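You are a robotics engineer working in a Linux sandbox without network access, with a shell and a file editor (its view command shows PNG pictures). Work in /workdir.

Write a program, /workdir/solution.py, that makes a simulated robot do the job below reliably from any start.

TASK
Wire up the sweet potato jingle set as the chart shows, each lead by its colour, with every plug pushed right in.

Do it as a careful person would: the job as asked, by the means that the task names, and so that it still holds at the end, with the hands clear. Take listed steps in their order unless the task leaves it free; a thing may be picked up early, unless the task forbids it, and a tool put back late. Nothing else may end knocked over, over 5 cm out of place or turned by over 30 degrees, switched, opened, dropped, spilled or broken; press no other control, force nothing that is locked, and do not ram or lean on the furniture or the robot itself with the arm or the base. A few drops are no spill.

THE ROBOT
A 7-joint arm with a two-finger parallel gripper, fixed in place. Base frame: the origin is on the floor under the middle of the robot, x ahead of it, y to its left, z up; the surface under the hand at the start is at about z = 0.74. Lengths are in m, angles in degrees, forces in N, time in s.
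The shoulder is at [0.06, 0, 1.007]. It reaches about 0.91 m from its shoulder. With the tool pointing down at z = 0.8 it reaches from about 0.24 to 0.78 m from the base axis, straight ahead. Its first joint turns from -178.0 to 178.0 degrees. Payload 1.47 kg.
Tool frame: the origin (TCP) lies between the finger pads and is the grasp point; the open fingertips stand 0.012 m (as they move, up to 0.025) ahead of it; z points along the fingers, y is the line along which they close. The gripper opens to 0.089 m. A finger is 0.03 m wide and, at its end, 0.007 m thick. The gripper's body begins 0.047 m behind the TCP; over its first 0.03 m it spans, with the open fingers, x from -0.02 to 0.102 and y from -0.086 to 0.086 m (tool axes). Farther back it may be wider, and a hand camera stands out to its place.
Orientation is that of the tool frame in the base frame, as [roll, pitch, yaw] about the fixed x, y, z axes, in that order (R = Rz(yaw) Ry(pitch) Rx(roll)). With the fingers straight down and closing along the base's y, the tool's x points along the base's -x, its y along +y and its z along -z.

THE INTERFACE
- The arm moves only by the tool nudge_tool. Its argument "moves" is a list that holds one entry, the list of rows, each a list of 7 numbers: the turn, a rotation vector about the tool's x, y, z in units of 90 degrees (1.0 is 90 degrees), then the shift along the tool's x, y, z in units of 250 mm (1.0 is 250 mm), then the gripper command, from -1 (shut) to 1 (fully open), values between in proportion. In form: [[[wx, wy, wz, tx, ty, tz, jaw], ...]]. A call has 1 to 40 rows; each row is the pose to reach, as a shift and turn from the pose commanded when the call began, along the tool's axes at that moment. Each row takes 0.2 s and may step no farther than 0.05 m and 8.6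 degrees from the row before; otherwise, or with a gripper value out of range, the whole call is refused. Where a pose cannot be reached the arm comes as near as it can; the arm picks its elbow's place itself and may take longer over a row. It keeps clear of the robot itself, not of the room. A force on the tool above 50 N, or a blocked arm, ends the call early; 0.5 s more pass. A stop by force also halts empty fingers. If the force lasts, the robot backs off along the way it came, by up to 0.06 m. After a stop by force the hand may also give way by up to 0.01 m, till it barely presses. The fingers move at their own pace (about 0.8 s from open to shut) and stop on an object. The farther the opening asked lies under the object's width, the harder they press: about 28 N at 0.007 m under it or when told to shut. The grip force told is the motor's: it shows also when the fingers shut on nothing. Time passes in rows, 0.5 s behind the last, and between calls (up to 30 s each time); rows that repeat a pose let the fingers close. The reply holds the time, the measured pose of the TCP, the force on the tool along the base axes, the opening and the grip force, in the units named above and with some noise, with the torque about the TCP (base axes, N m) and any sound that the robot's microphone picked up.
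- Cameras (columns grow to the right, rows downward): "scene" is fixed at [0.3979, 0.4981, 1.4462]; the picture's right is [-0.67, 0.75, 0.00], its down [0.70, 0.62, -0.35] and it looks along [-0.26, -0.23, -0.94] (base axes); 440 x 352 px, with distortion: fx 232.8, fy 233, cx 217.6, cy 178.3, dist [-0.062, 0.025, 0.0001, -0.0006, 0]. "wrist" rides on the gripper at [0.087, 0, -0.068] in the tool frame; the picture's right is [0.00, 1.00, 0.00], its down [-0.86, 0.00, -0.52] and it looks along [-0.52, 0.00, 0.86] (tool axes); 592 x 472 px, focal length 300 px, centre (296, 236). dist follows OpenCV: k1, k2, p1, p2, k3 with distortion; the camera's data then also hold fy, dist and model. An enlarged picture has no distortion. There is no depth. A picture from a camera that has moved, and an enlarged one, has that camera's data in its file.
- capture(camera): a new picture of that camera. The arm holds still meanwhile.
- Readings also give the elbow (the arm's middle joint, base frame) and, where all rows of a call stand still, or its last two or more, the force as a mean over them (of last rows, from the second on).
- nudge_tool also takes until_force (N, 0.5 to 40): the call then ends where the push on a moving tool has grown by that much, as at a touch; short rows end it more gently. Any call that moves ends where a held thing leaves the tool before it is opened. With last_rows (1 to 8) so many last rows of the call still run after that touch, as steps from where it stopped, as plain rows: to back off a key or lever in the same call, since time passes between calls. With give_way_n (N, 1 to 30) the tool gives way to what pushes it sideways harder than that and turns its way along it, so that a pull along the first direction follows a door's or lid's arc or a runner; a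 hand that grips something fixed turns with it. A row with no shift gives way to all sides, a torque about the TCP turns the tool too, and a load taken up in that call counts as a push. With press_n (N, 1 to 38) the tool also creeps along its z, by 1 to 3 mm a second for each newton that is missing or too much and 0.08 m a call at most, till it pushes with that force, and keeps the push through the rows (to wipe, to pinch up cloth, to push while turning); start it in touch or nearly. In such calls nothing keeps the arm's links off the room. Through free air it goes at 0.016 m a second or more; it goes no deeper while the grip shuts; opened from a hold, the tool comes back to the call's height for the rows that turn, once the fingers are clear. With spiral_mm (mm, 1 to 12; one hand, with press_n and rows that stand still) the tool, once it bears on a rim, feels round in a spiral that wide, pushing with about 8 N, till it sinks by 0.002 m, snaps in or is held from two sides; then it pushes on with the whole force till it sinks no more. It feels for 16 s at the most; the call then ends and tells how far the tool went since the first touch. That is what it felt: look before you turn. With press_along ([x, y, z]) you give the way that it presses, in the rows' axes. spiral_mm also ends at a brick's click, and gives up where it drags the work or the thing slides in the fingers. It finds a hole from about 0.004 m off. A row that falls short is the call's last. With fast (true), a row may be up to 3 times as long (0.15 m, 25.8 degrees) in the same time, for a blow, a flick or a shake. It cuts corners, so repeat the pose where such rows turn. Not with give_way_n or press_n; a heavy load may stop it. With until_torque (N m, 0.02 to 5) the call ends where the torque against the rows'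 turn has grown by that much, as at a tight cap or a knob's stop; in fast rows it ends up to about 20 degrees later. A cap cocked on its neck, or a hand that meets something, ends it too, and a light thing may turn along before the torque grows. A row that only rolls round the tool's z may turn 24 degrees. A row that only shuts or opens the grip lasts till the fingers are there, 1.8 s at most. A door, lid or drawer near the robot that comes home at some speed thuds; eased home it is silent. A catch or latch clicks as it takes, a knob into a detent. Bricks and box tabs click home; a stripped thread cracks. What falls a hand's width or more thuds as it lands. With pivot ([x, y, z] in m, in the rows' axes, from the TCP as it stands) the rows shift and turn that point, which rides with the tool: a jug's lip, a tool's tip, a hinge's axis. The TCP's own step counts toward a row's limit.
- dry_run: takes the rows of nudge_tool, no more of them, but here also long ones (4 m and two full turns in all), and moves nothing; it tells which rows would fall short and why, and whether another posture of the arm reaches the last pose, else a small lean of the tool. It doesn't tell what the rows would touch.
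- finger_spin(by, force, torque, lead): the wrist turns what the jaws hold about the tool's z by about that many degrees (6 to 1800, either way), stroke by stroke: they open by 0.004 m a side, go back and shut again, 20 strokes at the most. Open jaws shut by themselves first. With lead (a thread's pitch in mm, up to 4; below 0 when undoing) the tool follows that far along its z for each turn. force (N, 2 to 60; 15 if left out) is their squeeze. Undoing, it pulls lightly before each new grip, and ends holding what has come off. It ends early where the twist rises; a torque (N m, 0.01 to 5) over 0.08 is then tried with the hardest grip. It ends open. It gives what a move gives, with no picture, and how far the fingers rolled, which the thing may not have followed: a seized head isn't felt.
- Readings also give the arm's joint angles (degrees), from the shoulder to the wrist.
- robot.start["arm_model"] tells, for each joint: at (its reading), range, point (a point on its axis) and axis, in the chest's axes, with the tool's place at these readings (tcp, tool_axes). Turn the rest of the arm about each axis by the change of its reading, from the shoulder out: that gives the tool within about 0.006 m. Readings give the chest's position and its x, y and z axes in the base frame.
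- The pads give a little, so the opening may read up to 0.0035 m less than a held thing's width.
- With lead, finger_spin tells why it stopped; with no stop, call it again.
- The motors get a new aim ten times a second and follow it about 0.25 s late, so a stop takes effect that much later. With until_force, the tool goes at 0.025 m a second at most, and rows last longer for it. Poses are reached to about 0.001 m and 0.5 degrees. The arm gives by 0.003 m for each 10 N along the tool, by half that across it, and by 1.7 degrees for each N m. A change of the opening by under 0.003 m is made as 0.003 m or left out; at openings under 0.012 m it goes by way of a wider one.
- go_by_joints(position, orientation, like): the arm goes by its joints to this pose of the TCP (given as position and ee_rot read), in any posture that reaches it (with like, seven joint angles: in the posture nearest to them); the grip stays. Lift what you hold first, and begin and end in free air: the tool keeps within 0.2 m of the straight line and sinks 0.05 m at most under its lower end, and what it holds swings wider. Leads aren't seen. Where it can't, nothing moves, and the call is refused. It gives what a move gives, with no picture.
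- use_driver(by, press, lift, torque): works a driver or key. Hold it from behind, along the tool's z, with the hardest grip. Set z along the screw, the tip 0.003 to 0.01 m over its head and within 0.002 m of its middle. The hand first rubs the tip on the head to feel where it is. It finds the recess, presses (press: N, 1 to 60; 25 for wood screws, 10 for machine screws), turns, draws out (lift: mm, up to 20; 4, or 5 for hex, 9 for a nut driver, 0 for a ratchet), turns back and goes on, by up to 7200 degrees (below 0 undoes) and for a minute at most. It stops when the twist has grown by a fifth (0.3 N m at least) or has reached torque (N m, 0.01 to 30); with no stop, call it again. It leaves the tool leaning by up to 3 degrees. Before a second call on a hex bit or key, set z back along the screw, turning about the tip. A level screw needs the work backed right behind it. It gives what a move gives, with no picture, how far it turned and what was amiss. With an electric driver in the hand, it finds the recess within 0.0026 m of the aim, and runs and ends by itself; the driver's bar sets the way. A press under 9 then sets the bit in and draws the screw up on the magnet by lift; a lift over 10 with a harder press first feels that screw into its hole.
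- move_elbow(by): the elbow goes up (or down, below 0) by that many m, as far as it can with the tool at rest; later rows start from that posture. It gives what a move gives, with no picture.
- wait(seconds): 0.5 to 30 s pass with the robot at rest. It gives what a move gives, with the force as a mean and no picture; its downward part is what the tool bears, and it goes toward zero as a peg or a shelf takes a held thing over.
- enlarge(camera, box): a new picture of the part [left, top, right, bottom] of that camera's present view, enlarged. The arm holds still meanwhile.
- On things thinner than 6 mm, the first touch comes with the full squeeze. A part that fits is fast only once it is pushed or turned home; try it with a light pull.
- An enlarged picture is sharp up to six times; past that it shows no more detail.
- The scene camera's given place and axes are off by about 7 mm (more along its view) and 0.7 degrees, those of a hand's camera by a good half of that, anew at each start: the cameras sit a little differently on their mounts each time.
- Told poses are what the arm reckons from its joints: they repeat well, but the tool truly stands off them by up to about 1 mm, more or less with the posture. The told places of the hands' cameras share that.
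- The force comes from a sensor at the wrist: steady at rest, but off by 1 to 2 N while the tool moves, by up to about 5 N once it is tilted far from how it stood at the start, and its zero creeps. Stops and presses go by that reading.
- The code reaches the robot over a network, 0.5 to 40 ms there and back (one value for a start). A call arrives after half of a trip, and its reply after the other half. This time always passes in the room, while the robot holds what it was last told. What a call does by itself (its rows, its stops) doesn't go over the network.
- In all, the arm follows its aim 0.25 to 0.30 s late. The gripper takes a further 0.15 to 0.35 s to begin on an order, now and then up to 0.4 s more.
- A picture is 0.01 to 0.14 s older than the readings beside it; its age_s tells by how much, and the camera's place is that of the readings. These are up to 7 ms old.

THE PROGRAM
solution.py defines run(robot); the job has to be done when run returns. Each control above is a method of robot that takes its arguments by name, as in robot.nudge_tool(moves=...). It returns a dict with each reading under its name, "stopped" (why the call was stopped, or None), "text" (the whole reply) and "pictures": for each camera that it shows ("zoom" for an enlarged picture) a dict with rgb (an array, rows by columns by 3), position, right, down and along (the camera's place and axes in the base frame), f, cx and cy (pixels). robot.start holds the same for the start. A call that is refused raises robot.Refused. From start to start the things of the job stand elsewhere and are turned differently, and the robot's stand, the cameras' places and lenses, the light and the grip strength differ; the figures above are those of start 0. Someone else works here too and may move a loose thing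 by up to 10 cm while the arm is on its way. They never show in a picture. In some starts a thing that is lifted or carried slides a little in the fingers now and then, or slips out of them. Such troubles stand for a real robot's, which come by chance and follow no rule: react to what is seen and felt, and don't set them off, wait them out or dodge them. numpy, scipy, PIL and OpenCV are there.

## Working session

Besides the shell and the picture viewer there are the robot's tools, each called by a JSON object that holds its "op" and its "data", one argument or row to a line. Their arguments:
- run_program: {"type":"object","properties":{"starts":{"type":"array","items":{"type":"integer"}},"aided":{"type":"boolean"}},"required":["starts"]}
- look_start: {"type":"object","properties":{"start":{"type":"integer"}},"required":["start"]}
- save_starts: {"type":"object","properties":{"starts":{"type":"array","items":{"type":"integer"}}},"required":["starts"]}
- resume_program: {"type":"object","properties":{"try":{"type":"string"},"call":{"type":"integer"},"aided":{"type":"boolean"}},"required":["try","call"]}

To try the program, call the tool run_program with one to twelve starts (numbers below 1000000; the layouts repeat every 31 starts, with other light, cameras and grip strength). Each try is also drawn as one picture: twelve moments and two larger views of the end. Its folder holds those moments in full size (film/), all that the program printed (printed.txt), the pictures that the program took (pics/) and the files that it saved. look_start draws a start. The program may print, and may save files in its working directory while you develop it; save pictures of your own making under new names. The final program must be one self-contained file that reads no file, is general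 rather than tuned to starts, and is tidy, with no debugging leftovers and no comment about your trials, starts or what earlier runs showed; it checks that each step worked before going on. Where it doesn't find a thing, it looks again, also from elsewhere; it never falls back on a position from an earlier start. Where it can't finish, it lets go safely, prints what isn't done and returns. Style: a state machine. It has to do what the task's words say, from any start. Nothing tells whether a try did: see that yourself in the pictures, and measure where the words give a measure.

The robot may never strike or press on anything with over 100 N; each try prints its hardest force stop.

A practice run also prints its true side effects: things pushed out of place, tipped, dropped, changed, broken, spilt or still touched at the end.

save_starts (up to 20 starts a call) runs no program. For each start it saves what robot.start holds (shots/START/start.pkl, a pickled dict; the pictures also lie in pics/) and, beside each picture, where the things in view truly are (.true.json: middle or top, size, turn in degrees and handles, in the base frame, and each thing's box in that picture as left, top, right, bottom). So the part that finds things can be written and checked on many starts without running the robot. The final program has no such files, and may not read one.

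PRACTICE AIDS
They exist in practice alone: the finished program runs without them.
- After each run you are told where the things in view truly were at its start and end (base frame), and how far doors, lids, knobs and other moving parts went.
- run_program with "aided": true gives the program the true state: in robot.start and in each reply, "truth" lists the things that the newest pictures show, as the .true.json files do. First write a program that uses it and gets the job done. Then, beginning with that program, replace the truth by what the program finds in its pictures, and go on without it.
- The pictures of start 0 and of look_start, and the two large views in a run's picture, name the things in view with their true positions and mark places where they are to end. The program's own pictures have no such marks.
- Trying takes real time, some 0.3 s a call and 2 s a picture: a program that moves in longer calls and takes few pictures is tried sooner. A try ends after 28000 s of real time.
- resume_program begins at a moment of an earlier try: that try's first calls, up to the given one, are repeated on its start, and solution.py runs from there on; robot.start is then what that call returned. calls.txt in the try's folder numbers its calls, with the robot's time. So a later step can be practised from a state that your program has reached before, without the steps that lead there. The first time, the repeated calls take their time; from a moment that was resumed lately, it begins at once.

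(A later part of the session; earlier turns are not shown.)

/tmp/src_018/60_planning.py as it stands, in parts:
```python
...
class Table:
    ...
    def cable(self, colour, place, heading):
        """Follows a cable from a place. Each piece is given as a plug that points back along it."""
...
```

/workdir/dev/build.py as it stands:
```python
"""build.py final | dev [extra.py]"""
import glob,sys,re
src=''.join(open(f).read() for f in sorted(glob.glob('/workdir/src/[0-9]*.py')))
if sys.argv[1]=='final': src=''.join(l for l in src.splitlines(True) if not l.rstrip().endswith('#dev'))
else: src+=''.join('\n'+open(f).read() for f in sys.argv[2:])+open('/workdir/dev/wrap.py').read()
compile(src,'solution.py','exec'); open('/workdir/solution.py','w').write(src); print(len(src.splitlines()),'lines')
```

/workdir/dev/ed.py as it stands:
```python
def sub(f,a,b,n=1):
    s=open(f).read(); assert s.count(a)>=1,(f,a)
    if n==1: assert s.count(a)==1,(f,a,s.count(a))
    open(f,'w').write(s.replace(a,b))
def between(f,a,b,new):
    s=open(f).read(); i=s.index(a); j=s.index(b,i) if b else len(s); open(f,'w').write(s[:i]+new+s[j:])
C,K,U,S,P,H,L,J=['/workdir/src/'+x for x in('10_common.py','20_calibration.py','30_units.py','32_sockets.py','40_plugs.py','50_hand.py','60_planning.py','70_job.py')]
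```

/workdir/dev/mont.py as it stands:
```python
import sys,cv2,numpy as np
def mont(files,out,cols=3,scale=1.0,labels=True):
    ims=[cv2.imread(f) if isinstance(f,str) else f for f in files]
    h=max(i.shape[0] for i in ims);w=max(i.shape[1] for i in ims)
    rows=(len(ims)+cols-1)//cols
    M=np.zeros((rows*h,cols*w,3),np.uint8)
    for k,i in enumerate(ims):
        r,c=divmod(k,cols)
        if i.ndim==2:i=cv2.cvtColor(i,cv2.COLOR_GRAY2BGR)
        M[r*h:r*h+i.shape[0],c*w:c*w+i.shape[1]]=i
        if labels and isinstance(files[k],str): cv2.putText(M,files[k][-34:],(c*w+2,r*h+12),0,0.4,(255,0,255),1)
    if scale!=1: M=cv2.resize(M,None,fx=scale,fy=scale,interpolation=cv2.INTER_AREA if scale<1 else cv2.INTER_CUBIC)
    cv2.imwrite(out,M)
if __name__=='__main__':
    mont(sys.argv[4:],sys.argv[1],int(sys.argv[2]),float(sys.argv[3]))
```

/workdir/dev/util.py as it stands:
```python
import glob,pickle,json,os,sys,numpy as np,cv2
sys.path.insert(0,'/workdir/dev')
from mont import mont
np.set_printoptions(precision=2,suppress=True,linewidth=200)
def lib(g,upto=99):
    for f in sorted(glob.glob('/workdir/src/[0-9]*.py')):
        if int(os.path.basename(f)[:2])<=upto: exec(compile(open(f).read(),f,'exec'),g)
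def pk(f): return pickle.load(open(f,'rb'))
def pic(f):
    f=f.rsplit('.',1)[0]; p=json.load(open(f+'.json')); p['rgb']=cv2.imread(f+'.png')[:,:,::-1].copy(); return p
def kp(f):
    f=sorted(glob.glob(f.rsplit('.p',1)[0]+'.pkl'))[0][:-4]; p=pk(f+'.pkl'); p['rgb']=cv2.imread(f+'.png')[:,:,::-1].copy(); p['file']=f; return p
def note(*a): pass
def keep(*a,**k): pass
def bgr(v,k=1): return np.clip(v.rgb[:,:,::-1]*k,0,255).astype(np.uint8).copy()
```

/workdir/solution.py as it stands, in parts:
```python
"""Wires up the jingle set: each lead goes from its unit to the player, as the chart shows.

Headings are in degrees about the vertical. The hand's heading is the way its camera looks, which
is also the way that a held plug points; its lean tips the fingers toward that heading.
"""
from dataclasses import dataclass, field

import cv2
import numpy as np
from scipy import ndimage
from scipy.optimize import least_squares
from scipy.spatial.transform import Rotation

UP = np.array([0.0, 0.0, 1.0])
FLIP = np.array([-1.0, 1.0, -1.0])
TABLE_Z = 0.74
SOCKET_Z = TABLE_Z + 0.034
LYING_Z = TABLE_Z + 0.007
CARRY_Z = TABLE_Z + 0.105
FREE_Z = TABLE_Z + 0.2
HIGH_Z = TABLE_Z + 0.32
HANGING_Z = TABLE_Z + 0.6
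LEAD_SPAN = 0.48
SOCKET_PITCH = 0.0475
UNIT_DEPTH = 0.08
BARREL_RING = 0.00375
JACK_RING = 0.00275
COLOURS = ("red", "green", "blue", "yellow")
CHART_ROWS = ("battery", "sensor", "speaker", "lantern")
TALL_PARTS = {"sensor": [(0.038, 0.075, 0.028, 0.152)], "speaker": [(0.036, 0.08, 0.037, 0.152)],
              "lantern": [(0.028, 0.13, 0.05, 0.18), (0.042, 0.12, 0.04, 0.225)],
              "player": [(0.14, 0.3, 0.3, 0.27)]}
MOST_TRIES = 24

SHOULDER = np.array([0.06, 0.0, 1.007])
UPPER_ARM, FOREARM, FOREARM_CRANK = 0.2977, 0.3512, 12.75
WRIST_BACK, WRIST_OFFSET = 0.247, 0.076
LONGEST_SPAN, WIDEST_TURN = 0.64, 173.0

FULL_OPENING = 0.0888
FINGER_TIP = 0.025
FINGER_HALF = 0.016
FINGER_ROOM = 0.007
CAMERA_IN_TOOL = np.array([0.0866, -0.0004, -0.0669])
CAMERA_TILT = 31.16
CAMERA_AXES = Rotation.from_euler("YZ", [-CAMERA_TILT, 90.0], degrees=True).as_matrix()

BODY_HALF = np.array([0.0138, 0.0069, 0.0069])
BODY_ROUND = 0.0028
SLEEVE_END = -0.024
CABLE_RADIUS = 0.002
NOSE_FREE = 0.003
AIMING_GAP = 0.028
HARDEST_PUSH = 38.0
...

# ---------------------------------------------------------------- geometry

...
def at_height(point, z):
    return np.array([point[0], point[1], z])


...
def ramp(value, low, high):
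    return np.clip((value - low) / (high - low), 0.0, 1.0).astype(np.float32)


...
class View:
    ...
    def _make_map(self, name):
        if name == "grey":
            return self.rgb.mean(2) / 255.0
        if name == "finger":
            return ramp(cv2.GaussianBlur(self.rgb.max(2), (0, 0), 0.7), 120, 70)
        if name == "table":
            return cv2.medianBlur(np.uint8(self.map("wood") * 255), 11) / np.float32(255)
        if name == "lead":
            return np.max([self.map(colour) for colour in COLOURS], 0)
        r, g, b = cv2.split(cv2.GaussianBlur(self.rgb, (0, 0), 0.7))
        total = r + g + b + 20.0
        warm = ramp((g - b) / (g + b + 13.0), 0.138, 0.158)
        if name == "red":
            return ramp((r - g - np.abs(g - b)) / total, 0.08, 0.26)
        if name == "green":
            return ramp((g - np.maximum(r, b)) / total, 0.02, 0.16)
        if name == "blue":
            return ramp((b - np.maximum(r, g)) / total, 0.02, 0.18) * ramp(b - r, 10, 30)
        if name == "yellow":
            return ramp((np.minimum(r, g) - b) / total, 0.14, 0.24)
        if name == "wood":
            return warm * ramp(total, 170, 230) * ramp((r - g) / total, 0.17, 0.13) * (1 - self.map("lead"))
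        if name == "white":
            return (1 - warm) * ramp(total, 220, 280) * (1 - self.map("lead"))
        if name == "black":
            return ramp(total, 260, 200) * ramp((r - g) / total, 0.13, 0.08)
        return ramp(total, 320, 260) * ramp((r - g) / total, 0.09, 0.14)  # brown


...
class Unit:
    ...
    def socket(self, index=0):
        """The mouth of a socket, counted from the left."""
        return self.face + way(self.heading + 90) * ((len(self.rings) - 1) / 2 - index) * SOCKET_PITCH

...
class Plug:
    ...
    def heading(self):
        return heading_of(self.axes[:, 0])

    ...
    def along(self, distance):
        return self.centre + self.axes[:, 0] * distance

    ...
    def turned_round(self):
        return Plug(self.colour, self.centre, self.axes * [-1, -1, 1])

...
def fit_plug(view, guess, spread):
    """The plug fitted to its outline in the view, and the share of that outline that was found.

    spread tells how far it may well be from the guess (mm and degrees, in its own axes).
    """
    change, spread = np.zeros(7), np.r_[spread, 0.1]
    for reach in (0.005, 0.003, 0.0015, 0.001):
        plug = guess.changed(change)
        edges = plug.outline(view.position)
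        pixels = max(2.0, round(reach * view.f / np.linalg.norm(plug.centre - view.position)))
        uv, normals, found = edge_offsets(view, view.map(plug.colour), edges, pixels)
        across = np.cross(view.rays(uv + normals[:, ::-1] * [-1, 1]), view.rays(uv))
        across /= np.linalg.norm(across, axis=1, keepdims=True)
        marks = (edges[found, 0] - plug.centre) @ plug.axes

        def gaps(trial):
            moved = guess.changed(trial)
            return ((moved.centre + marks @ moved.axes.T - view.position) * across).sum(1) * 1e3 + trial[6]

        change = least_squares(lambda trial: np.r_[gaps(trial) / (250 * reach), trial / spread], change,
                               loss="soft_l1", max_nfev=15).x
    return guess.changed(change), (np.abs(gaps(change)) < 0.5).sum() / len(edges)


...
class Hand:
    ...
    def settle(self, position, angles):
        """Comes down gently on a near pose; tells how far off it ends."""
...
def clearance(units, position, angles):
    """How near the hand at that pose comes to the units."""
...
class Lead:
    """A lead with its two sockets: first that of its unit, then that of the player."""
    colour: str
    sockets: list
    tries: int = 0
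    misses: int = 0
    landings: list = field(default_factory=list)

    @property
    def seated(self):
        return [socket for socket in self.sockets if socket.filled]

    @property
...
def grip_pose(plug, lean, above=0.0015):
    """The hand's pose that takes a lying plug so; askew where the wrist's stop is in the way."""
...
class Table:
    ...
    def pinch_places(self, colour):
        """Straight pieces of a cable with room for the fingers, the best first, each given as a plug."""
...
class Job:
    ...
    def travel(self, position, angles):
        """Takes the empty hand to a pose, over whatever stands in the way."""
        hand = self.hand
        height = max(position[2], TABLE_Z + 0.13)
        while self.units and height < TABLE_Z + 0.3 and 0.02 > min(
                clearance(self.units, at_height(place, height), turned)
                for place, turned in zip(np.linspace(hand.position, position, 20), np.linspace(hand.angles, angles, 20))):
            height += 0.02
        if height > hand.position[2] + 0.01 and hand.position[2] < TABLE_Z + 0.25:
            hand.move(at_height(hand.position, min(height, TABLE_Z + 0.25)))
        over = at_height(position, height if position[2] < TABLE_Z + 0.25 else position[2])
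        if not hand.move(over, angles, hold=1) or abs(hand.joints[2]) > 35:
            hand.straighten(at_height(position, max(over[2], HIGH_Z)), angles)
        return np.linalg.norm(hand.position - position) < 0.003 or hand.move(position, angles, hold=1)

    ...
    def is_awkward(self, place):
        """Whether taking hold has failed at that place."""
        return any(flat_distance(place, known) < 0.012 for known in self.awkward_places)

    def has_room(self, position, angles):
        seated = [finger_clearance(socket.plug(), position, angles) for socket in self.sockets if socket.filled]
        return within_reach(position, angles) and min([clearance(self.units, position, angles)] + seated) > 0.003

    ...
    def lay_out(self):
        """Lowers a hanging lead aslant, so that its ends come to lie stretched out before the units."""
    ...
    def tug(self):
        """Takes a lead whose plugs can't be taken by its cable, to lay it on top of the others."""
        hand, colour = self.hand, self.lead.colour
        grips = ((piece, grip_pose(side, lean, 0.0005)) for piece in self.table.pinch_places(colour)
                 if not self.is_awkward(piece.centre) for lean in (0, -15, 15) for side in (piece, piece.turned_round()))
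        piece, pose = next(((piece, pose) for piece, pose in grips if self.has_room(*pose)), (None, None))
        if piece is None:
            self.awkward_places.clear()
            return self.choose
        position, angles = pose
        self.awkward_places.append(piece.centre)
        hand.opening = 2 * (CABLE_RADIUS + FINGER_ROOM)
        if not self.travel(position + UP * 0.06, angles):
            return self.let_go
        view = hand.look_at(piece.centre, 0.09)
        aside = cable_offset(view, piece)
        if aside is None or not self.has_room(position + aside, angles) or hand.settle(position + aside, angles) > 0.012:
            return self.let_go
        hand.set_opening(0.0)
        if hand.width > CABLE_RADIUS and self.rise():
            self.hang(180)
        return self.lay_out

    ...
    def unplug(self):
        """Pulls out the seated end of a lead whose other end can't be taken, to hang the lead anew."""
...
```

```bash
cd /workdir && cat > /tmp/e.py <<'E'
import sys; sys.path.insert(0,'/workdir/dev')
from ed import *
between(C,'"""Wires up','from dataclasses','''"""Wires up the jingle set: each lead goes from its unit to the player, as the chart shows.

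The job is a state machine (class Job):
    find_leads -> calibrate -> survey -> study_chart -> choose
    choose -> inspect -> grasp -> lift [-> hoist] -> carry -> aim -> enter -> push -> release -> let_go -> choose
    choose -> review -> finish, once no lead is left
A step that fails leads back to choose by way of leave, withdraw, put_down or lay_out. A plug that is
part way in goes to reseat, and a lead whose plugs lie buried goes to tug or unplug.

Lengths are in m and angles in degrees. Headings count about the vertical. The hand's heading is the way
its camera looks, which is also the way that a held plug points; its lean tips the fingers toward that heading.
"""
''')
between(C,'UP = np.array','# ---------------------------------------------------------------- geometry','''UP = np.array([0.0, 0.0, 1.0])
FLIP = np.array([-1.0, 1.0, -1.0])

# Heights
TABLE_Z = 0.74
LYING_Z = TABLE_Z + 0.007
SOCKET_Z = TABLE_Z + 0.034
CARRY_Z = TABLE_Z + 0.105
FREE_Z = TABLE_Z + 0.2
HIGH_Z = TABLE_Z + 0.32
HANGING_Z = TABLE_Z + 0.6

# The units. A tall part is (front, back, half width, top); that of the player is the chart behind it.
CHART_ROWS = ("battery", "sensor", "speaker", "lantern")
SOCKET_PITCH = 0.0475
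UNIT_DEPTH = 0.08
BARREL_RING = 0.00375
JACK_RING = 0.00275
TALL_PARTS = {"sensor": [(0.038, 0.075, 0.028, 0.152)],
              "speaker": [(0.036, 0.08, 0.037, 0.152)],
              "lantern": [(0.028, 0.13, 0.05, 0.18), (0.042, 0.12, 0.04, 0.225)],
              "player": [(0.14, 0.3, 0.3, 0.27)]}

# The leads and their plugs
COLOURS = ("red", "green", "blue", "yellow")
LEAD_SPAN = 0.48
CABLE_RADIUS = 0.002
BODY_HALF = np.array([0.0138, 0.0069, 0.0069])
BODY_ROUND = 0.0028
SLEEVE_END = -0.024
PIN_LENGTH = {"red": 0.0095, "yellow": 0.0095, "green": 0.014, "blue": 0.014}
TRAILING_REACH = {"red": 0.63, "yellow": 0.63, "green": 0.595, "blue": 0.595}

# The arm, the gripper and its camera
SHOULDER = np.array([0.06, 0.0, 1.007])
UPPER_ARM, FOREARM, FOREARM_CRANK = 0.2977, 0.3512, 12.75
WRIST_BACK, WRIST_OFFSET = 0.247, 0.076
LONGEST_SPAN, WIDEST_TURN = 0.64, 173.0
FULL_OPENING = 0.0888
FINGER_TIP = 0.025
FINGER_HALF = 0.016
CAMERA_IN_TOOL = np.array([0.0866, -0.0004, -0.0669])
CAMERA_TILT = 31.16
CAMERA_AXES = Rotation.from_euler("YZ", [-CAMERA_TILT, 90.0], degrees=True).as_matrix()

# Handling
FINGER_ROOM = 0.007
NOSE_FREE = 0.003
AIMING_GAP = 0.028
HARDEST_PUSH = 38.0
MOST_ATTEMPTS = 24

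# Seeing. A spread tells how far a plug may be from a guess (mm and degrees, in its own axes).
WOOD = np.array([205.0, 170.0, 115.0])
CLIPPED = 245
FLAT_SPREAD = (5, 5, 0.01, 0.01, 0.01, 10)
TIPPED_SPREAD = (5, 5, 0.01, 10, 8, 10)
SEATED_SPREAD = (5, 1, 0.05, 10, 0.3, 1)


''')
for f in (L,J):
    s=open(f).read().replace('MOST_TRIES','MOST_ATTEMPTS').replace('.tries','.attempts').replace('    tries: int','    attempts: int'); open(f,'w').write(s)
sub(P,'''    """The plug fitted to its outline in the view, and the share of that outline that was found.

    spread tells how far it may well be from the guess (mm and degrees, in its own axes).
    """''','''    """The plug fitted to its outline in the view, and the share of that outline that was found."""''')
sub(C,'''        return ramp(total, 320, 260) * ramp((r - g) / total, 0.09, 0.14)  # brown
''','''        if name == "brown":
            return ramp(total, 320, 260) * ramp((r - g) / total, 0.09, 0.14)
        raise KeyError(name)
''')
sub(J,'''        while self.units and height < TABLE_Z + 0.3 and 0.02 > min(
                clearance(self.units, at_height(place, height), turned)
                for place, turned in zip(np.linspace(hand.position, position, 20), np.linspace(hand.angles, angles, 20))):
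''','''        path = list(zip(np.linspace(hand.position, position, 20), np.linspace(hand.angles, angles, 20)))
        while (self.units and height < TABLE_Z + 0.3
               and any(clearance(self.units, at_height(place, height), turned) < 0.02 for place, turned in path)):
''')
sub(J,'''        grips = ((piece, grip_pose(side, lean, 0.0005)) for piece in self.table.pinch_places(colour)
                 if not self.is_awkward(piece.centre) for lean in (0, -15, 15) for side in (piece, piece.turned_round()))
''','''        pieces = (piece for piece in self.table.pinch_places(colour) if not self.is_awkward(piece.centre))
        grips = ((piece, grip_pose(side, lean, 0.0005))
                 for piece in pieces for lean in (0, -15, 15) for side in (piece, piece.turned_round()))
''')
sub(J,'''        if aside is None or not self.has_room(position + aside, angles) or hand.settle(position + aside, angles) > 0.012:
''','''        if (aside is None or not self.has_room(position + aside, angles)
                or hand.settle(position + aside, angles) > 0.012):
''')
for name,doc in dict(find_leads="Looks about for the part of the table on which the leads lie.",
    calibrate="Finds how the camera sits on its mount from the outline of the fingers over the table.",
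    survey="Finds the five units and their sockets, from further places where they don't all show.",
    study_chart="Reads which colour joins which unit to the player.",
    choose="Looks over the table and picks the lead to go on with, and the way to do so.",
    inspect="Looks at the chosen plug from above, as it may have moved or lie under a cable.",
    grasp="Looks again from just over the plug, takes it by its rear and checks the width of the grip.",
    carry="Brings the held plug to a place just before its socket.",
    rise="Lifts what is held to the carrying height, clear of the units; tells whether it came along.",
    put_down="Sets what is held down on a bare part of the table.",
    aim="Looks at the held plug and its socket in one picture, and lines them up by it.",
    withdraw="Draws a plug that doesn't go home back out of the socket.",
    release="Lets go of the plug in the socket, rises and checks how it sits.",
    finish="Takes the hand clear and tells what isn't done.").items():
    sub(J,'    def %s(self):\n'%name,'    def %s(self):\n        """%s"""\n'%(name,doc))
sub(J,'''    def has_room(self, position, angles):
''','''    def has_room(self, position, angles):
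        """Whether the hand can take that pose, clear of the units and of the seated plugs."""
''')
E
python3 /tmp/e.py; python3 dev/build.py final; awk 'length>120{print FILENAME":"FNR": "length}' solution.py; python3 dev/build.py dev
```

```text
1560 lines
solution.py:1238: 122
1649 lines
```

{"op": "run_program", "data": {
  "starts": [196,136,164,109,158,174,148,100,195,104,175,141]
}}

```text
start 196: the program ran to its end; ended at 1151 s after 469 calls; force stops 0; side effects: none; picture: runs/034_start196/film.png
truly, at the start (base frame, m): red lead middle [0.151, 0.607, 0.744]; red plug middle [0.169, 0.464, 0.747], turned -163.0 degrees; red plug middle [0.218, 0.479, 0.747], turned -162.0 degrees; green lead middle [0.611, 0.242, 0.743]; green plug middle [0.478, 0.282, 0.747], turned 76.0 degrees; green plug middle [0.491, 0.332, 0.747], turned 76.0 degrees; blue lead middle [0.212, 0.484, 0.743]; blue plug middle [0.301, 0.365, 0.747], turned -133.0 degrees; blue plug middle [0.335, 0.405, 0.747], turned -132.0 degrees; yellow lead middle [0.49, 0.234, 0.743]; yellow plug middle [0.346, 0.243, 0.747], turned 76.0 degrees
truly, at the end (base frame, m): red lead middle [0.213, 0.508, 0.753]; red plug middle [0.398, 0.5, 0.774], turned -46.0 degrees; red plug middle [0.205, 0.692, 0.774], turned -44.0 degrees; green lead middle [0.26, 0.451, 0.762]; green plug middle [0.306, 0.595, 0.774], turned -45.0 degrees; green plug middle [0.434, 0.467, 0.774], turned 135.0 degrees; blue lead middle [0.437, 0.269, 0.753]; blue plug middle [0.595, 0.305, 0.774], turned -45.0 degrees; blue plug middle [0.467, 0.433, 0.774], turned -45.0 degrees; yellow lead middle [0.511, 0.214, 0.754]; yellow plug middle [0.5, 0.399, 0.774], turned -45.0 degrees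; yellow plug middle [0.693, 0.206, 0.774], turned -45.0 degrees

start 136: the program ran to its end; ended at 826 s after 355 calls; force stops 0; side effects: none; picture: runs/034_start136/film.png
truly, at the start (base frame, m): red lead middle [0.174, 0.672, 0.743]; red plug middle [0.231, 0.539, 0.747], turned -147.0 degrees; red plug middle [0.274, 0.568, 0.747], turned -147.0 degrees; green lead middle [0.491, 0.23, 0.743]; green plug middle [0.41, 0.353, 0.747], turned 23.0 degrees; green plug middle [0.458, 0.373, 0.747], turned 23.0 degrees; blue lead middle [0.208, 0.579, 0.743]; blue plug middle [0.279, 0.466, 0.747], turned -158.0 degrees; blue plug middle [0.327, 0.485, 0.747], turned -158.0 degrees; yellow lead middle [0.388, 0.25, 0.743]; yellow plug middle [0.3, 0.364, 0.747], turned 27.0 degrees; yellow plug middle [0.346, 0.388, 0.747], turned 27.0 degrees
truly, at the end (base frame, m): red lead middle [0.179, 0.544, 0.752]; red plug middle [0.363, 0.536, 0.774], turned -45.0 degrees; red plug middle [0.17, 0.728, 0.774], turned -44.0 degrees; green lead middle [0.244, 0.468, 0.756]; green plug middle [0.399, 0.503, 0.774], turned 135.0 degrees; green plug middle [0.27, 0.63, 0.774], turned -45.0 degrees; blue lead middle [0.432, 0.29, 0.751]; blue plug middle [0.561, 0.341, 0.774], turned -45.0 degrees; blue plug middle [0.432, 0.468, 0.774], turned -45.0 degrees; yellow lead middle [0.476, 0.249, 0.754]; yellow plug middle [0.465, 0.433, 0.774], turned -45.0 degrees; yellow plug middle [0.658, 0.241, 0.774], turned -45.0 degrees

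start 164: the program ran to its end; ended at 1325 s after 509 calls; force stops 0; side effects: none; picture: runs/034_start164/film.png
truly, at the start (base frame, m): red lead middle [0.188, 0.384, 0.743]; red plug middle [0.301, 0.292, 0.747], turned -119.0 degrees; red plug middle [0.326, 0.338, 0.747], turned -119.0 degrees; green lead middle [0.586, 0.259, 0.743]; green plug middle [0.446, 0.305, 0.747], turned 62.0 degrees; green plug middle [0.471, 0.35, 0.747], turned 62.0 degrees; blue lead middle [0.282, 0.56, 0.743]; blue plug middle [0.315, 0.422, 0.747], turned -165.0 degrees; blue plug middle [0.366, 0.436, 0.747], turned -165.0 degrees; yellow lead middle [0.507, 0.098, 0.743]; yellow plug middle [0.38, 0.166, 0.747], turned 51.0 degrees; yellow plug middle [0.412, 0.207, 0.747], turned 51.0 degrees
truly, at the end (base frame, m): red lead middle [0.273, 0.467, 0.756]; red plug middle [0.241, 0.658, 0.773], turned -44.0 degrees; red plug middle [0.434, 0.465, 0.775], turned -79.0 degrees; green lead middle [0.306, 0.399, 0.758]; green plug middle [0.341, 0.56, 0.774], turned -45.0 degrees; green plug middle [0.469, 0.433, 0.774], turned -42.0 degrees; blue lead middle [0.487, 0.225, 0.752]; blue plug middle [0.631, 0.271, 0.774], turned -45.0 degrees; blue plug middle [0.503, 0.398, 0.774], turned -45.0 degrees; yellow lead middle [0.553, 0.177, 0.767]; yellow plug middle [0.536, 0.363, 0.774], turned 136.0 degrees; yellow plug middle [0.729, 0.17, 0.774], turned -45.0 degrees

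start 109: the program ran to its end; ended at 813 s after 349 calls; force stops 0; side effects: none; picture: runs/034_start109/film.png
truly, at the start (base frame, m): red lead middle [0.084, 0.368, 0.742]; red plug middle [0.202, 0.285, 0.747], turned -115.0 degrees; red plug middle [0.224, 0.332, 0.747], turned -115.0 degrees; green lead middle [0.489, 0.286, 0.743]; green plug middle [0.346, 0.318, 0.747], turned 67.0 degrees; green plug middle [0.366, 0.366, 0.747], turned 67.0 degrees; blue lead middle [0.117, 0.604, 0.743]; blue plug middle [0.217, 0.496, 0.747], turned -127.0 degrees; blue plug middle [0.248, 0.537, 0.747], turned -127.0 degrees; yellow lead middle [0.408, 0.198, 0.743]; yellow plug middle [0.264, 0.215, 0.747], turned 73.0 degrees; yellow plug middle [0.28, 0.264, 0.747], turned 73.0 degrees
truly, at the end (base frame, m): red lead middle [0.143, 0.509, 0.753]; red plug middle [0.328, 0.5, 0.774], turned -45.0 degrees; red plug middle [0.135, 0.693, 0.773], turned -44.0 degrees; green lead middle [0.194, 0.45, 0.777]; green plug middle [0.235, 0.595, 0.774], turned -45.0 degrees; green plug middle [0.363, 0.468, 0.774], turned 135.0 degrees; blue lead middle [0.393, 0.26, 0.774]; blue plug middle [0.525, 0.305, 0.774], turned -45.0 degrees; blue plug middle [0.397, 0.434, 0.774], turned 135.0 degrees; yellow lead middle [0.437, 0.216, 0.753]; yellow plug middle [0.429, 0.398, 0.774], turned -44.0 degrees; yellow plug middle [0.623, 0.206, 0.774], turned -45.0 degrees

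start 158: the program ran to its end; ended at 964 s after 399 calls; force stops 0; side effects: none; picture: runs/034_start158/film.png
truly, at the start (base frame, m): red lead middle [-0.003, 0.479, 0.742]; red plug middle [0.135, 0.433, 0.747], turned -98.0 degrees; red plug middle [0.142, 0.485, 0.747], turned -98.0 degrees; green lead middle [0.517, 0.224, 0.743]; green plug middle [0.388, 0.284, 0.747], turned 64.0 degrees; green plug middle [0.411, 0.33, 0.747], turned 64.0 degrees; blue lead middle [0.16, 0.559, 0.743]; blue plug middle [0.216, 0.423, 0.747], turned -148.0 degrees; blue plug middle [0.26, 0.451, 0.747], turned -148.0 degrees; yellow lead middle [0.397, 0.203, 0.743]; yellow plug middle [0.298, 0.291, 0.747], turned 57.0 degrees; yellow plug middle [0.326, 0.335, 0.747], turned 57.0 degrees
truly, at the end (base frame, m): red lead middle [0.143, 0.509, 0.753]; red plug middle [0.327, 0.5, 0.774], turned -46.0 degrees; red plug middle [0.135, 0.693, 0.774], turned -44.0 degrees; green lead middle [0.219, 0.438, 0.756]; green plug middle [0.363, 0.468, 0.774], turned -45.0 degrees; green plug middle [0.235, 0.596, 0.774], turned -44.0 degrees; blue lead middle [0.392, 0.254, 0.763]; blue plug middle [0.525, 0.306, 0.774], turned -45.0 degrees; blue plug middle [0.397, 0.433, 0.773], turned -52.0 degrees; yellow lead middle [0.439, 0.223, 0.766]; yellow plug middle [0.429, 0.398, 0.774], turned 135.0 degrees; yellow plug middle [0.622, 0.205, 0.774], turned -45.0 degrees

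start 174: the program ran to its end; ended at 812 s after 360 calls; force stops 0; side effects: none; picture: runs/034_start174/film.png
truly, at the start (base frame, m): red lead middle [0.123, 0.592, 0.743]; red plug middle [0.133, 0.448, 0.747], turned -166.0 degrees; red plug middle [0.184, 0.461, 0.747], turned -166.0 degrees; green lead middle [0.4, 0.271, 0.743]; green plug middle [0.302, 0.381, 0.747], turned 31.0 degrees; green plug middle [0.347, 0.408, 0.747], turned 31.0 degrees; blue lead middle [0.207, 0.634, 0.743]; blue plug middle [0.259, 0.496, 0.747], turned -149.0 degrees; blue plug middle [0.303, 0.523, 0.747], turned -149.0 degrees; yellow lead middle [0.377, 0.112, 0.737]; yellow plug middle [0.311, 0.24, 0.747], turned 17.0 degrees; yellow plug middle [0.361, 0.255, 0.747], turned 17.0 degrees
truly, at the end (base frame, m): red lead middle [0.178, 0.543, 0.758]; red plug middle [0.362, 0.535, 0.775], turned -45.0 degrees; red plug middle [0.17, 0.728, 0.774], turned -44.0 degrees; green lead middle [0.235, 0.472, 0.757]; green plug middle [0.271, 0.631, 0.774], turned -45.0 degrees; green plug middle [0.399, 0.503, 0.774], turned -29.0 degrees; blue lead middle [0.449, 0.289, 0.77]; blue plug middle [0.561, 0.341, 0.774], turned -45.0 degrees; blue plug middle [0.432, 0.469, 0.774], turned 135.0 degrees; yellow lead middle [0.475, 0.253, 0.754]; yellow plug middle [0.658, 0.241, 0.774], turned -45.0 degrees; yellow plug middle [0.465, 0.434, 0.774], turned 135.0 degrees

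start 148: the program ran to its end; ended at 816 s after 364 calls; force stops 0; side effects: none; picture: runs/034_start148/film.png
truly, at the start (base frame, m): red lead middle [0.021, 0.467, 0.743]; red plug middle [0.146, 0.394, 0.747], turned -110.0 degrees; red plug middle [0.163, 0.443, 0.747], turned -110.0 degrees; green lead middle [0.439, 0.218, 0.743]; green plug middle [0.333, 0.32, 0.747], turned 36.0 degrees; green plug middle [0.375, 0.351, 0.747], turned 36.0 degrees; blue lead middle [0.207, 0.54, 0.743]; blue plug middle [0.224, 0.399, 0.747], turned -172.0 degrees; blue plug middle [0.275, 0.407, 0.747], turned -172.0 degrees; yellow lead middle [0.392, 0.146, 0.743]; yellow plug middle [0.283, 0.241, 0.747], turned 39.0 degrees; yellow plug middle [0.323, 0.273, 0.747], turned 39.0 degrees
truly, at the end (base frame, m): red lead middle [0.107, 0.545, 0.754]; red plug middle [0.292, 0.535, 0.774], turned -46.0 degrees; red plug middle [0.1, 0.729, 0.774], turned -45.0 degrees; green lead middle [0.16, 0.487, 0.771]; green plug middle [0.2, 0.631, 0.774], turned -45.0 degrees; green plug middle [0.328, 0.503, 0.774], turned 135.0 degrees; blue lead middle [0.352, 0.293, 0.767]; blue plug middle [0.49, 0.341, 0.774], turned -45.0 degrees; blue plug middle [0.362, 0.469, 0.774], turned 135.0 degrees; yellow lead middle [0.406, 0.247, 0.763]; yellow plug middle [0.394, 0.433, 0.774], turned 136.0 degrees; yellow plug middle [0.587, 0.241, 0.774], turned -45.0 degrees

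start 100: the program ran to its end; ended at 872 s after 372 calls; force stops 0; side effects: none; picture: runs/034_start100/film.png
truly, at the start (base frame, m): red lead middle [0.147, 0.447, 0.743]; red plug middle [0.175, 0.305, 0.747], turned -159.0 degrees; red plug middle [0.223, 0.324, 0.747], turned -159.0 degrees; green lead middle [0.462, 0.172, 0.743]; green plug middle [0.371, 0.287, 0.747], turned 28.0 degrees; green plug middle [0.417, 0.312, 0.747], turned 28.0 degrees; blue lead middle [0.257, 0.598, 0.764]; blue plug middle [0.255, 0.459, 0.747], turned -172.0 degrees; blue plug middle [0.307, 0.466, 0.747], turned -172.0 degrees; yellow lead middle [0.389, 0.218, 0.744]; yellow plug middle [0.29, 0.285, 0.747], turned 78.0 degrees; yellow plug middle [0.301, 0.336, 0.747], turned 78.0 degrees; wiring chart middle [0.59, 0.635, 0.873], turned -44.0 degrees
truly, at the end (base frame, m): red lead middle [0.165, 0.493, 0.763]; red plug middle [0.327, 0.5, 0.775], turned -45.0 degrees; red plug middle [0.135, 0.692, 0.774], turned -42.0 degrees; green lead middle [0.211, 0.444, 0.758]; green plug middle [0.363, 0.468, 0.774], turned -45.0 degrees; green plug middle [0.235, 0.596, 0.774], turned -45.0 degrees; blue lead middle [0.428, 0.306, 0.76]; blue plug middle [0.397, 0.434, 0.774], turned -45.0 degrees; blue plug middle [0.525, 0.306, 0.774], turned -45.0 degrees; yellow lead middle [0.43, 0.234, 0.751]; yellow plug middle [0.43, 0.399, 0.774], turned -45.0 degrees; yellow plug middle [0.622, 0.205, 0.774], turned -45.0 degrees

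start 195: the program ran to its end; ended at 956 s after 398 calls; force stops 0; side effects: none; picture: runs/034_start195/film.png
truly, at the start (base frame, m): red lead middle [0.188, 0.384, 0.743]; red plug middle [0.301, 0.292, 0.747], turned -119.0 degrees; red plug middle [0.326, 0.338, 0.747], turned -119.0 degrees; green lead middle [0.586, 0.259, 0.743]; green plug middle [0.446, 0.305, 0.747], turned 62.0 degrees; green plug middle [0.471, 0.35, 0.747], turned 62.0 degrees; blue lead middle [0.282, 0.56, 0.743]; blue plug middle [0.315, 0.422, 0.747], turned -165.0 degrees; blue plug middle [0.366, 0.436, 0.747], turned -165.0 degrees; yellow lead middle [0.507, 0.098, 0.743]; yellow plug middle [0.38, 0.166, 0.747], turned 51.0 degrees; yellow plug middle [0.412, 0.207, 0.747], turned 51.0 degrees
truly, at the end (base frame, m): red lead middle [0.307, 0.514, 0.761]; red plug middle [0.24, 0.657, 0.774], turned -44.0 degrees; red plug middle [0.434, 0.465, 0.774], turned -45.0 degrees; green lead middle [0.308, 0.398, 0.76]; green plug middle [0.341, 0.56, 0.774], turned -45.0 degrees; green plug middle [0.469, 0.433, 0.774], turned -41.0 degrees; blue lead middle [0.487, 0.225, 0.752]; blue plug middle [0.631, 0.27, 0.774], turned -45.0 degrees; blue plug middle [0.503, 0.399, 0.774], turned -45.0 degrees; yellow lead middle [0.553, 0.177, 0.767]; yellow plug middle [0.536, 0.363, 0.774], turned 136.0 degrees; yellow plug middle [0.728, 0.17, 0.774], turned -45.0 degrees

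start 104: the program ran to its end; ended at 934 s after 391 calls; force stops 0; side effects: none; picture: runs/034_start104/film.png
truly, at the start (base frame, m): red lead middle [0.263, 0.42, 0.743]; red plug middle [0.369, 0.37, 0.747], turned -136.0 degrees; red plug middle [0.407, 0.405, 0.747], turned -136.0 degrees; green lead middle [0.508, 0.189, 0.743]; green plug middle [0.421, 0.308, 0.747], turned 26.0 degrees; green plug middle [0.468, 0.33, 0.747], turned 26.0 degrees; blue lead middle [0.237, 0.549, 0.743]; blue plug middle [0.315, 0.425, 0.747], turned -137.0 degrees; blue plug middle [0.354, 0.46, 0.747], turned -137.0 degrees; yellow lead middle [0.385, 0.225, 0.743]; yellow plug middle [0.256, 0.291, 0.747], turned 53.0 degrees; yellow plug middle [0.288, 0.332, 0.747], turned 53.0 degrees
truly, at the end (base frame, m): red lead middle [0.24, 0.5, 0.753]; red plug middle [0.398, 0.5, 0.775], turned -45.0 degrees; red plug middle [0.206, 0.693, 0.774], turned -45.0 degrees; green lead middle [0.264, 0.458, 0.775]; green plug middle [0.306, 0.596, 0.774], turned -45.0 degrees; green plug middle [0.434, 0.468, 0.774], turned 135.0 degrees; blue lead middle [0.424, 0.288, 0.763]; blue plug middle [0.468, 0.434, 0.774], turned 138.0 degrees; blue plug middle [0.595, 0.306, 0.774], turned 135.0 degrees; yellow lead middle [0.509, 0.213, 0.758]; yellow plug middle [0.5, 0.398, 0.774], turned -55.0 degrees; yellow plug middle [0.693, 0.205, 0.774], turned -46.0 degrees

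start 175: the program ran to its end; ended at 786 s after 361 calls; force stops 0; side effects: none; picture: runs/034_start175/film.png
truly, at the start (base frame, m): red lead middle [0.189, 0.463, 0.743]; red plug middle [0.247, 0.33, 0.747], turned -146.0 degrees; red plug middle [0.29, 0.359, 0.747], turned -146.0 degrees; green lead middle [0.522, 0.162, 0.744]; green plug middle [0.48, 0.295, 0.747], turned 4.0 degrees; green plug middle [0.531, 0.315, 0.747], turned 6.0 degrees; blue lead middle [0.296, 0.574, 0.743]; blue plug middle [0.349, 0.449, 0.747], turned -163.0 degrees; blue plug middle [0.399, 0.463, 0.747], turned -163.0 degrees; yellow lead middle [0.465, 0.238, 0.743]; yellow plug middle [0.364, 0.341, 0.747], turned 33.0 degrees; yellow plug middle [0.406, 0.372, 0.747], turned 35.0 degrees; wiring chart middle [0.705, 0.541, 0.873], turned -35.0 degrees
truly, at the end (base frame, m): red lead middle [0.249, 0.473, 0.751]; red plug middle [0.434, 0.465, 0.773], turned -46.0 degrees; red plug middle [0.24, 0.657, 0.774], turned -44.0 degrees; green lead middle [0.319, 0.41, 0.753]; green plug middle [0.469, 0.433, 0.774], turned -45.0 degrees; green plug middle [0.342, 0.561, 0.774], turned -45.0 degrees; blue lead middle [0.503, 0.243, 0.77]; blue plug middle [0.63, 0.27, 0.774], turned -45.0 degrees; blue plug middle [0.503, 0.399, 0.774], turned 135.0 degrees; yellow lead middle [0.537, 0.186, 0.756]; yellow plug middle [0.536, 0.363, 0.774], turned -45.0 degrees; yellow plug middle [0.728, 0.169, 0.774], turned -46.0 degrees

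start 141: the program ran to its end; ended at 799 s after 355 calls; force stops 0; side effects: none; picture: runs/034_start141/film.png
truly, at the start (base frame, m): red lead middle [0.254, 0.52, 0.743]; red plug middle [0.294, 0.381, 0.747], turned -154.0 degrees; red plug middle [0.341, 0.403, 0.747], turned -154.0 degrees; green lead middle [0.65, 0.274, 0.743]; green plug middle [0.519, 0.308, 0.747], turned 81.0 degrees; green plug middle [0.527, 0.36, 0.747], turned 81.0 degrees; blue lead middle [0.185, 0.629, 0.744]; blue plug middle [0.307, 0.549, 0.747], turned -112.0 degrees; blue plug middle [0.329, 0.598, 0.747], turned -112.0 degrees; yellow lead middle [0.476, 0.334, 0.743]; yellow plug middle [0.394, 0.42, 0.747], turned 66.0 degrees; yellow plug middle [0.415, 0.467, 0.747], turned 66.0 degrees
truly, at the end (base frame, m): red lead middle [0.252, 0.542, 0.753]; red plug middle [0.434, 0.536, 0.774], turned -45.0 degrees; red plug middle [0.241, 0.729, 0.774], turned -45.0 degrees; green lead middle [0.289, 0.506, 0.769]; green plug middle [0.342, 0.631, 0.774], turned -45.0 degrees; green plug middle [0.469, 0.503, 0.774], turned 135.0 degrees; blue lead middle [0.481, 0.297, 0.762]; blue plug middle [0.631, 0.341, 0.774], turned -45.0 degrees; blue plug middle [0.503, 0.469, 0.774], turned -47.0 degrees; yellow lead middle [0.558, 0.258, 0.771]; yellow plug middle [0.728, 0.24, 0.774], turned -45.0 degrees; yellow plug middle [0.536, 0.434, 0.774], turned 135.0 degrees
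```

```bash
cd /workdir; cp -r src dev/src_034; python3 dev/ev.py runs/034_*; grep -h -o "heard: [a-z]*" runs/034_*/log.txt | sort | uniq -c; grep -c thud runs/034_*/log.txt
```

```text
## runs/034_start100
k047 TUG blue LAY_OUT
REVIEW seat1.00:1.0 seat1.00:0.5 seat1.00:0.6 seat.88:0.6 seat1.00:1.4 seat1.00:0.3 seat1.00:-0.2 seat1.00:2.1 FINISH
## runs/034_start104
k047 blue top.95 13/120 LEAVE
k050 blue top.43 1/136 LEAVE
k053 TUG blue LAY_OUT
REVIEW seat1.00:1.2 seat1.00:0.5 seat1.00:0.3 seat.74:-0.9 seat1.00:-0.4 seat1.00:-1.5 seat1.00:-0.4 seat1.00:-0.8 FINISH
## runs/034_start109
REVIEW seat1.00:-0.1 seat1.00:0.1 seat1.00:1.5 seat1.00:-0.4 seat1.00:0.2 seat1.00:0.9 seat1.00:0.8 seat1.00:0.3 FINISH
## runs/034_start136
REVIEW seat1.00:-0.8 seat1.00:-1.0 seat1.00:0.2 seat1.00:1.1 seat1.00:-0.0 seat1.00:0.4 seat1.00:1.4 seat.98:0.5 FINISH
## runs/034_start141
REVIEW seat1.00:0.7 seat1.00:0.1 seat1.00:-0.2 seat.88:0.7 seat1.00:0.6 seat1.00:-0.3 seat1.00:-1.1 seat.98:-0.3 FINISH
## runs/034_start148
REVIEW seat1.00:-0.4 seat1.00:-1.2 seat1.00:1.3 seat1.00:0.2 seat1.00:0.2 seat1.00:1.3 seat1.00:-0.4 seat.92:0.1 FINISH
## runs/034_start158
k047 blue top.92 13/119 LEAVE
k050 blue top.87 15/169 LEAVE
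k053 TUG blue LAY_OUT
REVIEW seat1.00:0.2 seat1.00:0.4 seat1.00:1.4 seat1.00:1.2 seat1.00:-0.0 seat1.00:0.6 seat1.00:-0.2 seat1.00:1.2 FINISH
## runs/034_start164
k053 red top.58 0/129 LEAVE
k056 UNPLUG h2.72:0. h2.73:0. ring[0.2 -0.2] T-7.4/-1N S-1.7/-0N P-1.1/-12N* seat1.00:1.0
k061 red top.33 0/255 LEAVE
k064 UNPLUG h2.29:-1.2 h2.73:0. ring[-0.1 -0.1] T-7.7/-1N S-4.4/-1N P-1.1/-12N* seat1.00:0.7
k069 UNPLUG h2.68:-0.8 h2.66:0. ring[0.1 0.] T-7./-1N P-0.7/-11N* seat1.00:1.1
k074 UNPLUG h2.27:-1.5 h2.72:0.2 ring[-0.2 0.] T-8.2/-1N S-3.2/-8N P-0.3/-12N* seat.96:-0.0
REVIEW seat1.00:-0.5 seat1.00:-0.6 seat1.00:0.3 seat1.00:1.3 seat1.00:-0.3 seat1.00:-1.5 seat1.00:0.0 seat1.00:0.5 FINISH
## runs/034_start174
REVIEW seat1.00:0.4 seat1.00:-0.1 seat1.00:0.0 seat1.00:1.2 seat1.00:0.1 seat1.00:-0.2 seat1.00:-0.2 seat1.00:-0.2 FINISH
## runs/034_start175
REVIEW seat1.00:-0.4 seat1.00:1.1 seat1.00:-0.8 seat1.00:0.3 seat1.00:-0.1 seat1.00:0.7 seat1.00:-0.4 seat1.00:2.5 FINISH
## runs/034_start195
k053 red top.51 0/236 LEAVE
k056 UNPLUG h2.35:0.5 h2.36:0. ring[-0.5 0.] T-7.4/-0N S-0.9/-1N* P-0.9/-1N* seat1.00:1.0
REVIEW seat1.00:0.9 seat1.00:0.4 seat1.00:0.0 seat1.00:0.0 seat1.00:0.1 seat1.00:-0.1 seat.78:0.7 seat1.00:1.0 FINISH
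## runs/034_start196
k017 red top1.00 0/211 play hov1.00 LEAVE
k021 UNPLUG h2.52:-0.2 h2.35:0. ring[-0.4 -0.2] T-4.5/1N P1.3/-8N* seat1.00:-0.8
k026 red top1.00 0/338 play hov1.00 LEAVE
k030 UNPLUG h2.30:1. h2.47:0. ring[0.6 0.2] T-6.8/-0N P-0.4/-9N* seat1.00:0.5
k047 blue top1.00 0/0 play hov1.00 h1.20:0. ring[-0.3 -0.2] T-10.3/0N P-0.2/-0N h1.77:0.2 seat1.00:1.0 RESEAT P-0.1/-15N* seat1.00:0.9
REVIEW seat1.00:0.0 seat1.00:0.8 seat1.00:-0.2 seat1.00:0.8 seat1.00:0.5 seat1.00:1.0 seat1.00:0.2 seat1.00:1.4 FINISH
      7 heard: pop
    103 heard: snap
runs/034_start100/log.txt:0
runs/034_start104/log.txt:0
runs/034_start109/log.txt:0
runs/034_start136/log.txt:0
runs/034_start141/log.txt:0
runs/034_start148/log.txt:0
runs/034_start158/log.txt:0
runs/034_start164/log.txt:0
runs/034_start174/log.txt:0
runs/034_start175/log.txt:0
runs/034_start195/log.txt:0
runs/034_start196/log.txt:0
```

```bash
cd /workdir && python3 dev/land.py runs/034_start164 runs/034_start195 runs/034_start196 runs/032_start120 runs/032_start137 | grep -v "green\|yellow\|blue"; awk '/k050_held/,/k053/' runs/034_start196/log.txt | cut -c1-190 | head -60; cat dev/ov.py
```

```text
034_start164 y spot -0.18 -0.12 err -0.030 0.008 h95 
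034_start164 g spot -0.18 -0.10 err -0.009 0.013 h-95 
034_start164 b spot -0.14 0.13 err 0.013 0.009 h75 
034_start164 r spot -0.17 0.11 err -0.007 0.058 h-45 BAD
034_start164 r spot -0.12 -0.01 err -0.096 0.171 h155 BAD
034_start164 r spot -0.12 0.08 err -0.065 0.082 h-45 BAD
034_start164 r spot -0.23 0.03 err 0.001 0.022 h-165 
034_start195 y spot -0.18 -0.12 err -0.030 0.004 h95 
034_start195 g spot -0.18 -0.10 err -0.007 0.012 h-95 
034_start195 b spot -0.14 0.13 err 0.012 0.001 h85 
034_start195 r spot -0.18 0.01 err 0.004 0.168 h-55 BAD
034_start195 r spot -0.12 -0.01 err -0.132 0.142 h175 
034_start196 r spot -0.12 -0.02 err -0.023 0.059 h-75 BAD
034_start196 r spot -0.18 0.00 err -0.018 0.048 h-85 BAD
034_start196 r spot -0.22 0.10 err -0.014 -0.010 h-85 
034_start196 b spot -0.18 0.08 err -0.006 0.006 h95 
034_start196 g spot -0.22 0.02 err -0.005 0.003 h-115 
034_start196 y spot -0.18 -0.01 err -0.014 0.033 h95 
032_start120 y spot -0.18 -0.04 err -0.018 0.035 h84 
032_start120 r spot -0.18 -0.00 err -0.014 0.043 h-66 BAD
032_start120 r spot -0.23 0.03 err -0.002 0.030 h-86 
032_start120 g spot -0.18 -0.04 err -0.026 0.003 h-96 
032_start120 b spot -0.18 0.04 err -0.016 0.018 h94 
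032_start137 r spot -0.17 -0.01 err -0.020 0.046 h-85 BAD
032_start137 r spot -0.22 0.02 err -0.004 0.028 h-95 
032_start137 y spot -0.18 -0.01 err -0.018 0.048 h85 
032_start137 b spot -0.18 0.07 err -0.013 0.009 h95 
032_start137 g spot -0.19 -0.01 err -0.018 0.007 h-95 
   [pic k050_held_blue]
> held blue [0.4461 0.4126 0.774 ] a 45 -0.3 8 q1.20 ch [ 0.  -0.   1.   0.   0.2] 
! ring [34.1  0.  -0. ] [-0.3 -0.2  0. ]
== enter
  #263 t722/1147 0.4518 0.4136 0.7952 a 45 3 8 F -0 -1 -0 w14.0 q 40 30 5 107 8 40 173 until_force=5 
  #264 t723/1151 0.4567 0.4181 0.7953 a 45 3 8 F 0 -1 0 w14.0 q 40 31 5 105 8 41 173 until_force=5 stopped in row 5: the force on the tool changed by as much as was asked; the commanded pose
! touch [-10.3  -0.2   0.6] [0. 0. 8.] [ 0. -0. -0.] False
== push
  #265 t724/1153 0.4573 0.4187 0.7949 a 44 3 8 F -4 -2 3 w14.0 q 40 31 5 105 9 41 173 
  #266 t725/1154 0.4578 0.4197 0.7951 a 44 3 8 F -7 -2 5 w14.0 q 40 32 5 105 8 42 174 
  #267 t726/1156 0.4603 0.4216 0.7951 a 45 3 8 F -6 -2 6 w14.0 q 40 32 5 104 8 42 173 
  #268 t727/1157 0.4606 0.4219 0.7952 a 45 3 8 F -9 -3 6 w14.0 q 40 32 5 104 8 42 173 
  #269 t728/1158 0.4607 0.4220 0.7951 a 45 3 8 F -17 -3 9 w14.0 q 40 32 5 103 8 42 173 
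  #270 t729/1159 0.4605 0.4222 0.7951 a 45 2 8 F -21 -4 10 w14.0 q 40 32 4 103 8 42 173 
  #271 t730/1161 0.4620 0.4237 0.7944 a 45 3 8 F -19 -4 5 w14.0 q 40 33 5 103 8 42 173 
  #272 t731/1162 0.4620 0.4237 0.7945 a 45 2 8 F -22 -4 2 w14.0 q 40 33 5 103 8 43 173 
  #273 t732/1163 0.4620 0.4240 0.7944 a 45 2 8 F -21 -4 -2 w14.0 q 40 33 4 103 8 42 174 
  #274 t733/1165 0.4622 0.4240 0.7944 a 45 3 8 F -26 -4 -3 w14.0 q 40 33 4 103 8 43 173 
  #275 t734/1166 0.4623 0.4240 0.7944 a 45 2 8 F -29 -4 -5 w14.0 q 40 33 5 102 8 43 173 
  #276 t735/1167 0.4623 0.4241 0.7944 a 45 2 8 F -29 -4 -5 w14.0 q 40 33 4 102 8 43 173 
  #277 t736/1168 0.4623 0.4241 0.7944 a 45 2 8 F -28 -4 -7 w14.0 q 40 33 4 102 8 43 173 
  #278 t737/1169 0.4623 0.4241 0.7943 a 45 3 8 F -28 -5 -7 w14.0 q 40 33 4 103 8 42 173 
  #279 t738/1171 0.4633 0.4253 0.7940 a 45 3 8 F -28 -4 -7 w14.0 q 40 33 4 103 8 42 173 
  #280 t739/1172 0.4637 0.4255 0.7940 a 45 3 8 F -0 -1 0 w14.0 q 40 33 4 102 9 43 173 stopped in row 2: the arm was blocked; the commanded pose is now the measured one
! pushed [-0.2  0.1 -0.9] [-0. -0.  8.] [-0.  0. -0.] False
   [pic k051_held_blue]
> held blue [0.4661 0.4327 0.7735] a 45 -0.3 8 q1.77 ch [ 0.2 -0.   0.9  0.4  0.5] 
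== release
  #282 t741/1175 0.4637 0.4254 0.7940 a 45 3 8 F 0 -1 0 w28.0 q 40 33 4 102 9 43 173 
  #283 t742/1176 0.4566 0.4183 0.8332 a 45 3 8 F 0 -1 -0 w28.0 q 40 27 4 104 9 46 173 
   [pic k052_seat_blue]
> seat blue [0.4655 0.4317 0.774 ] a 45 -0.0 9 q1.00 ch [ 0.   0.1  0.  34.8 -0.3 -0.2  0.1]  gap 1.0
== reseat
  #285 t743/1177 0.4572 0.4184 0.9407 a 45 3 8 F 0 -1 0 w28.0 q 41 20 4 97 8 61 175 
  #286 t744/1178 0.4076 0.3694 0.9398 a 45 3 8 F 0 -1 0 w28.0 q 40 7 4 114 9 57 174 
  #287 t746/1179 0.4548 0.4169 0.8347 a 45 3 8 F 0 -1 0 w28.0 q 41 27 4 105 9 46 173 
  #288 t748/1180 0.4606 0.4218 0.8122 a 45 3 8 F 0 -1 0 w28.0 q 41 30 3 104 9 44 173 
  #289 t750/1181 0.4606 0.4235 0.7939 a 45 3 8 F 0 -1 0 w28.0 q 41 32 4 104 9 42 172 until_force=5 
  #290 t752/1183 0.4608 0.4230 0.7937 a 45 3 8 F -0 -3 0 w14.0 q 41 32 4 104 9 42 172 
== push
  #291 t753/1184 0.4610 0.4231 0.7939 a 45 3 8 F -7 -3 1 w14.0 q 41 32 4 103 9 42 172 
  #292 t754/1186 0.4609 0.4229 0.7936 a 45 3 8 F -11 -3 3 w14.0 q 41 32 4 104 10 42 172 
  #293 t755/1187 0.4615 0.4238 0.7938 a 45 3 8 F -15 -4 3 w14.0 q 42 33 3 103 9 42 173  heard: snap
! pushed [-0.1  0.1 -0.6] [ 0. -0.  8.] [-15.  -2.   3.] True
  #294 t756/1189 0.4615 0.4235 0.7933 a 45 3 8 F -3 -1 -4 w14.0 q 41 32 4 104 9 41 172 
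== release
  #295 t758/1191 0.4614 0.4235 0.7933 a 45 3 8 F 0 -1 0 w28.0 q 41 32 4 104 9 41 172 
  #296 t759/1191 0.4551 0.4170 0.8359 a 45 4 8 F -0 -2 -0 w28.0 q 41 26 3 106 10 45 172 
   [pic k053_seat_blue]
"""ov.py out cols scale run:index,index ... : stitched overviews"""
import sys,glob,cv2,numpy as np
sys.path.insert(0,'/workdir/dev')
from mont import mont
ims=[]
for a in sys.argv[4:]:
    d,ix=a.split(':'); F=sorted(glob.glob('/workdir/runs/%s/k*_t.png'%d)); P=list(zip(F[::2],F[1::2]))
    if ix=='all': S=P
    else: S=[[p for p in P if int(p[1].split('/k')[-1][:3])<=int(i[1:])][-1] if i[0]=='k' else P[int(i)] for i in ix.split(',')]
    for l,r in S:
        im=np.hstack([cv2.imread(l)[:,:548],cv2.imread(r)[:,44:]])[60:].copy(); cv2.putText(im,d[4:]+' '+r.split('/')[-1][:4],(5,400),0,1.1,(255,0,255),2); ims.append(im)
mont(ims,sys.argv[1],int(sys.argv[2]),float(sys.argv[3]))
```

```bash
cd /workdir && python3 dev/ov.py /tmp/m.png 3 0.6 034_start164:k051,k059,k067,k072,k077 034_start196:k015,k024,k033 032_start120:k027
```

```text
(no output)
```

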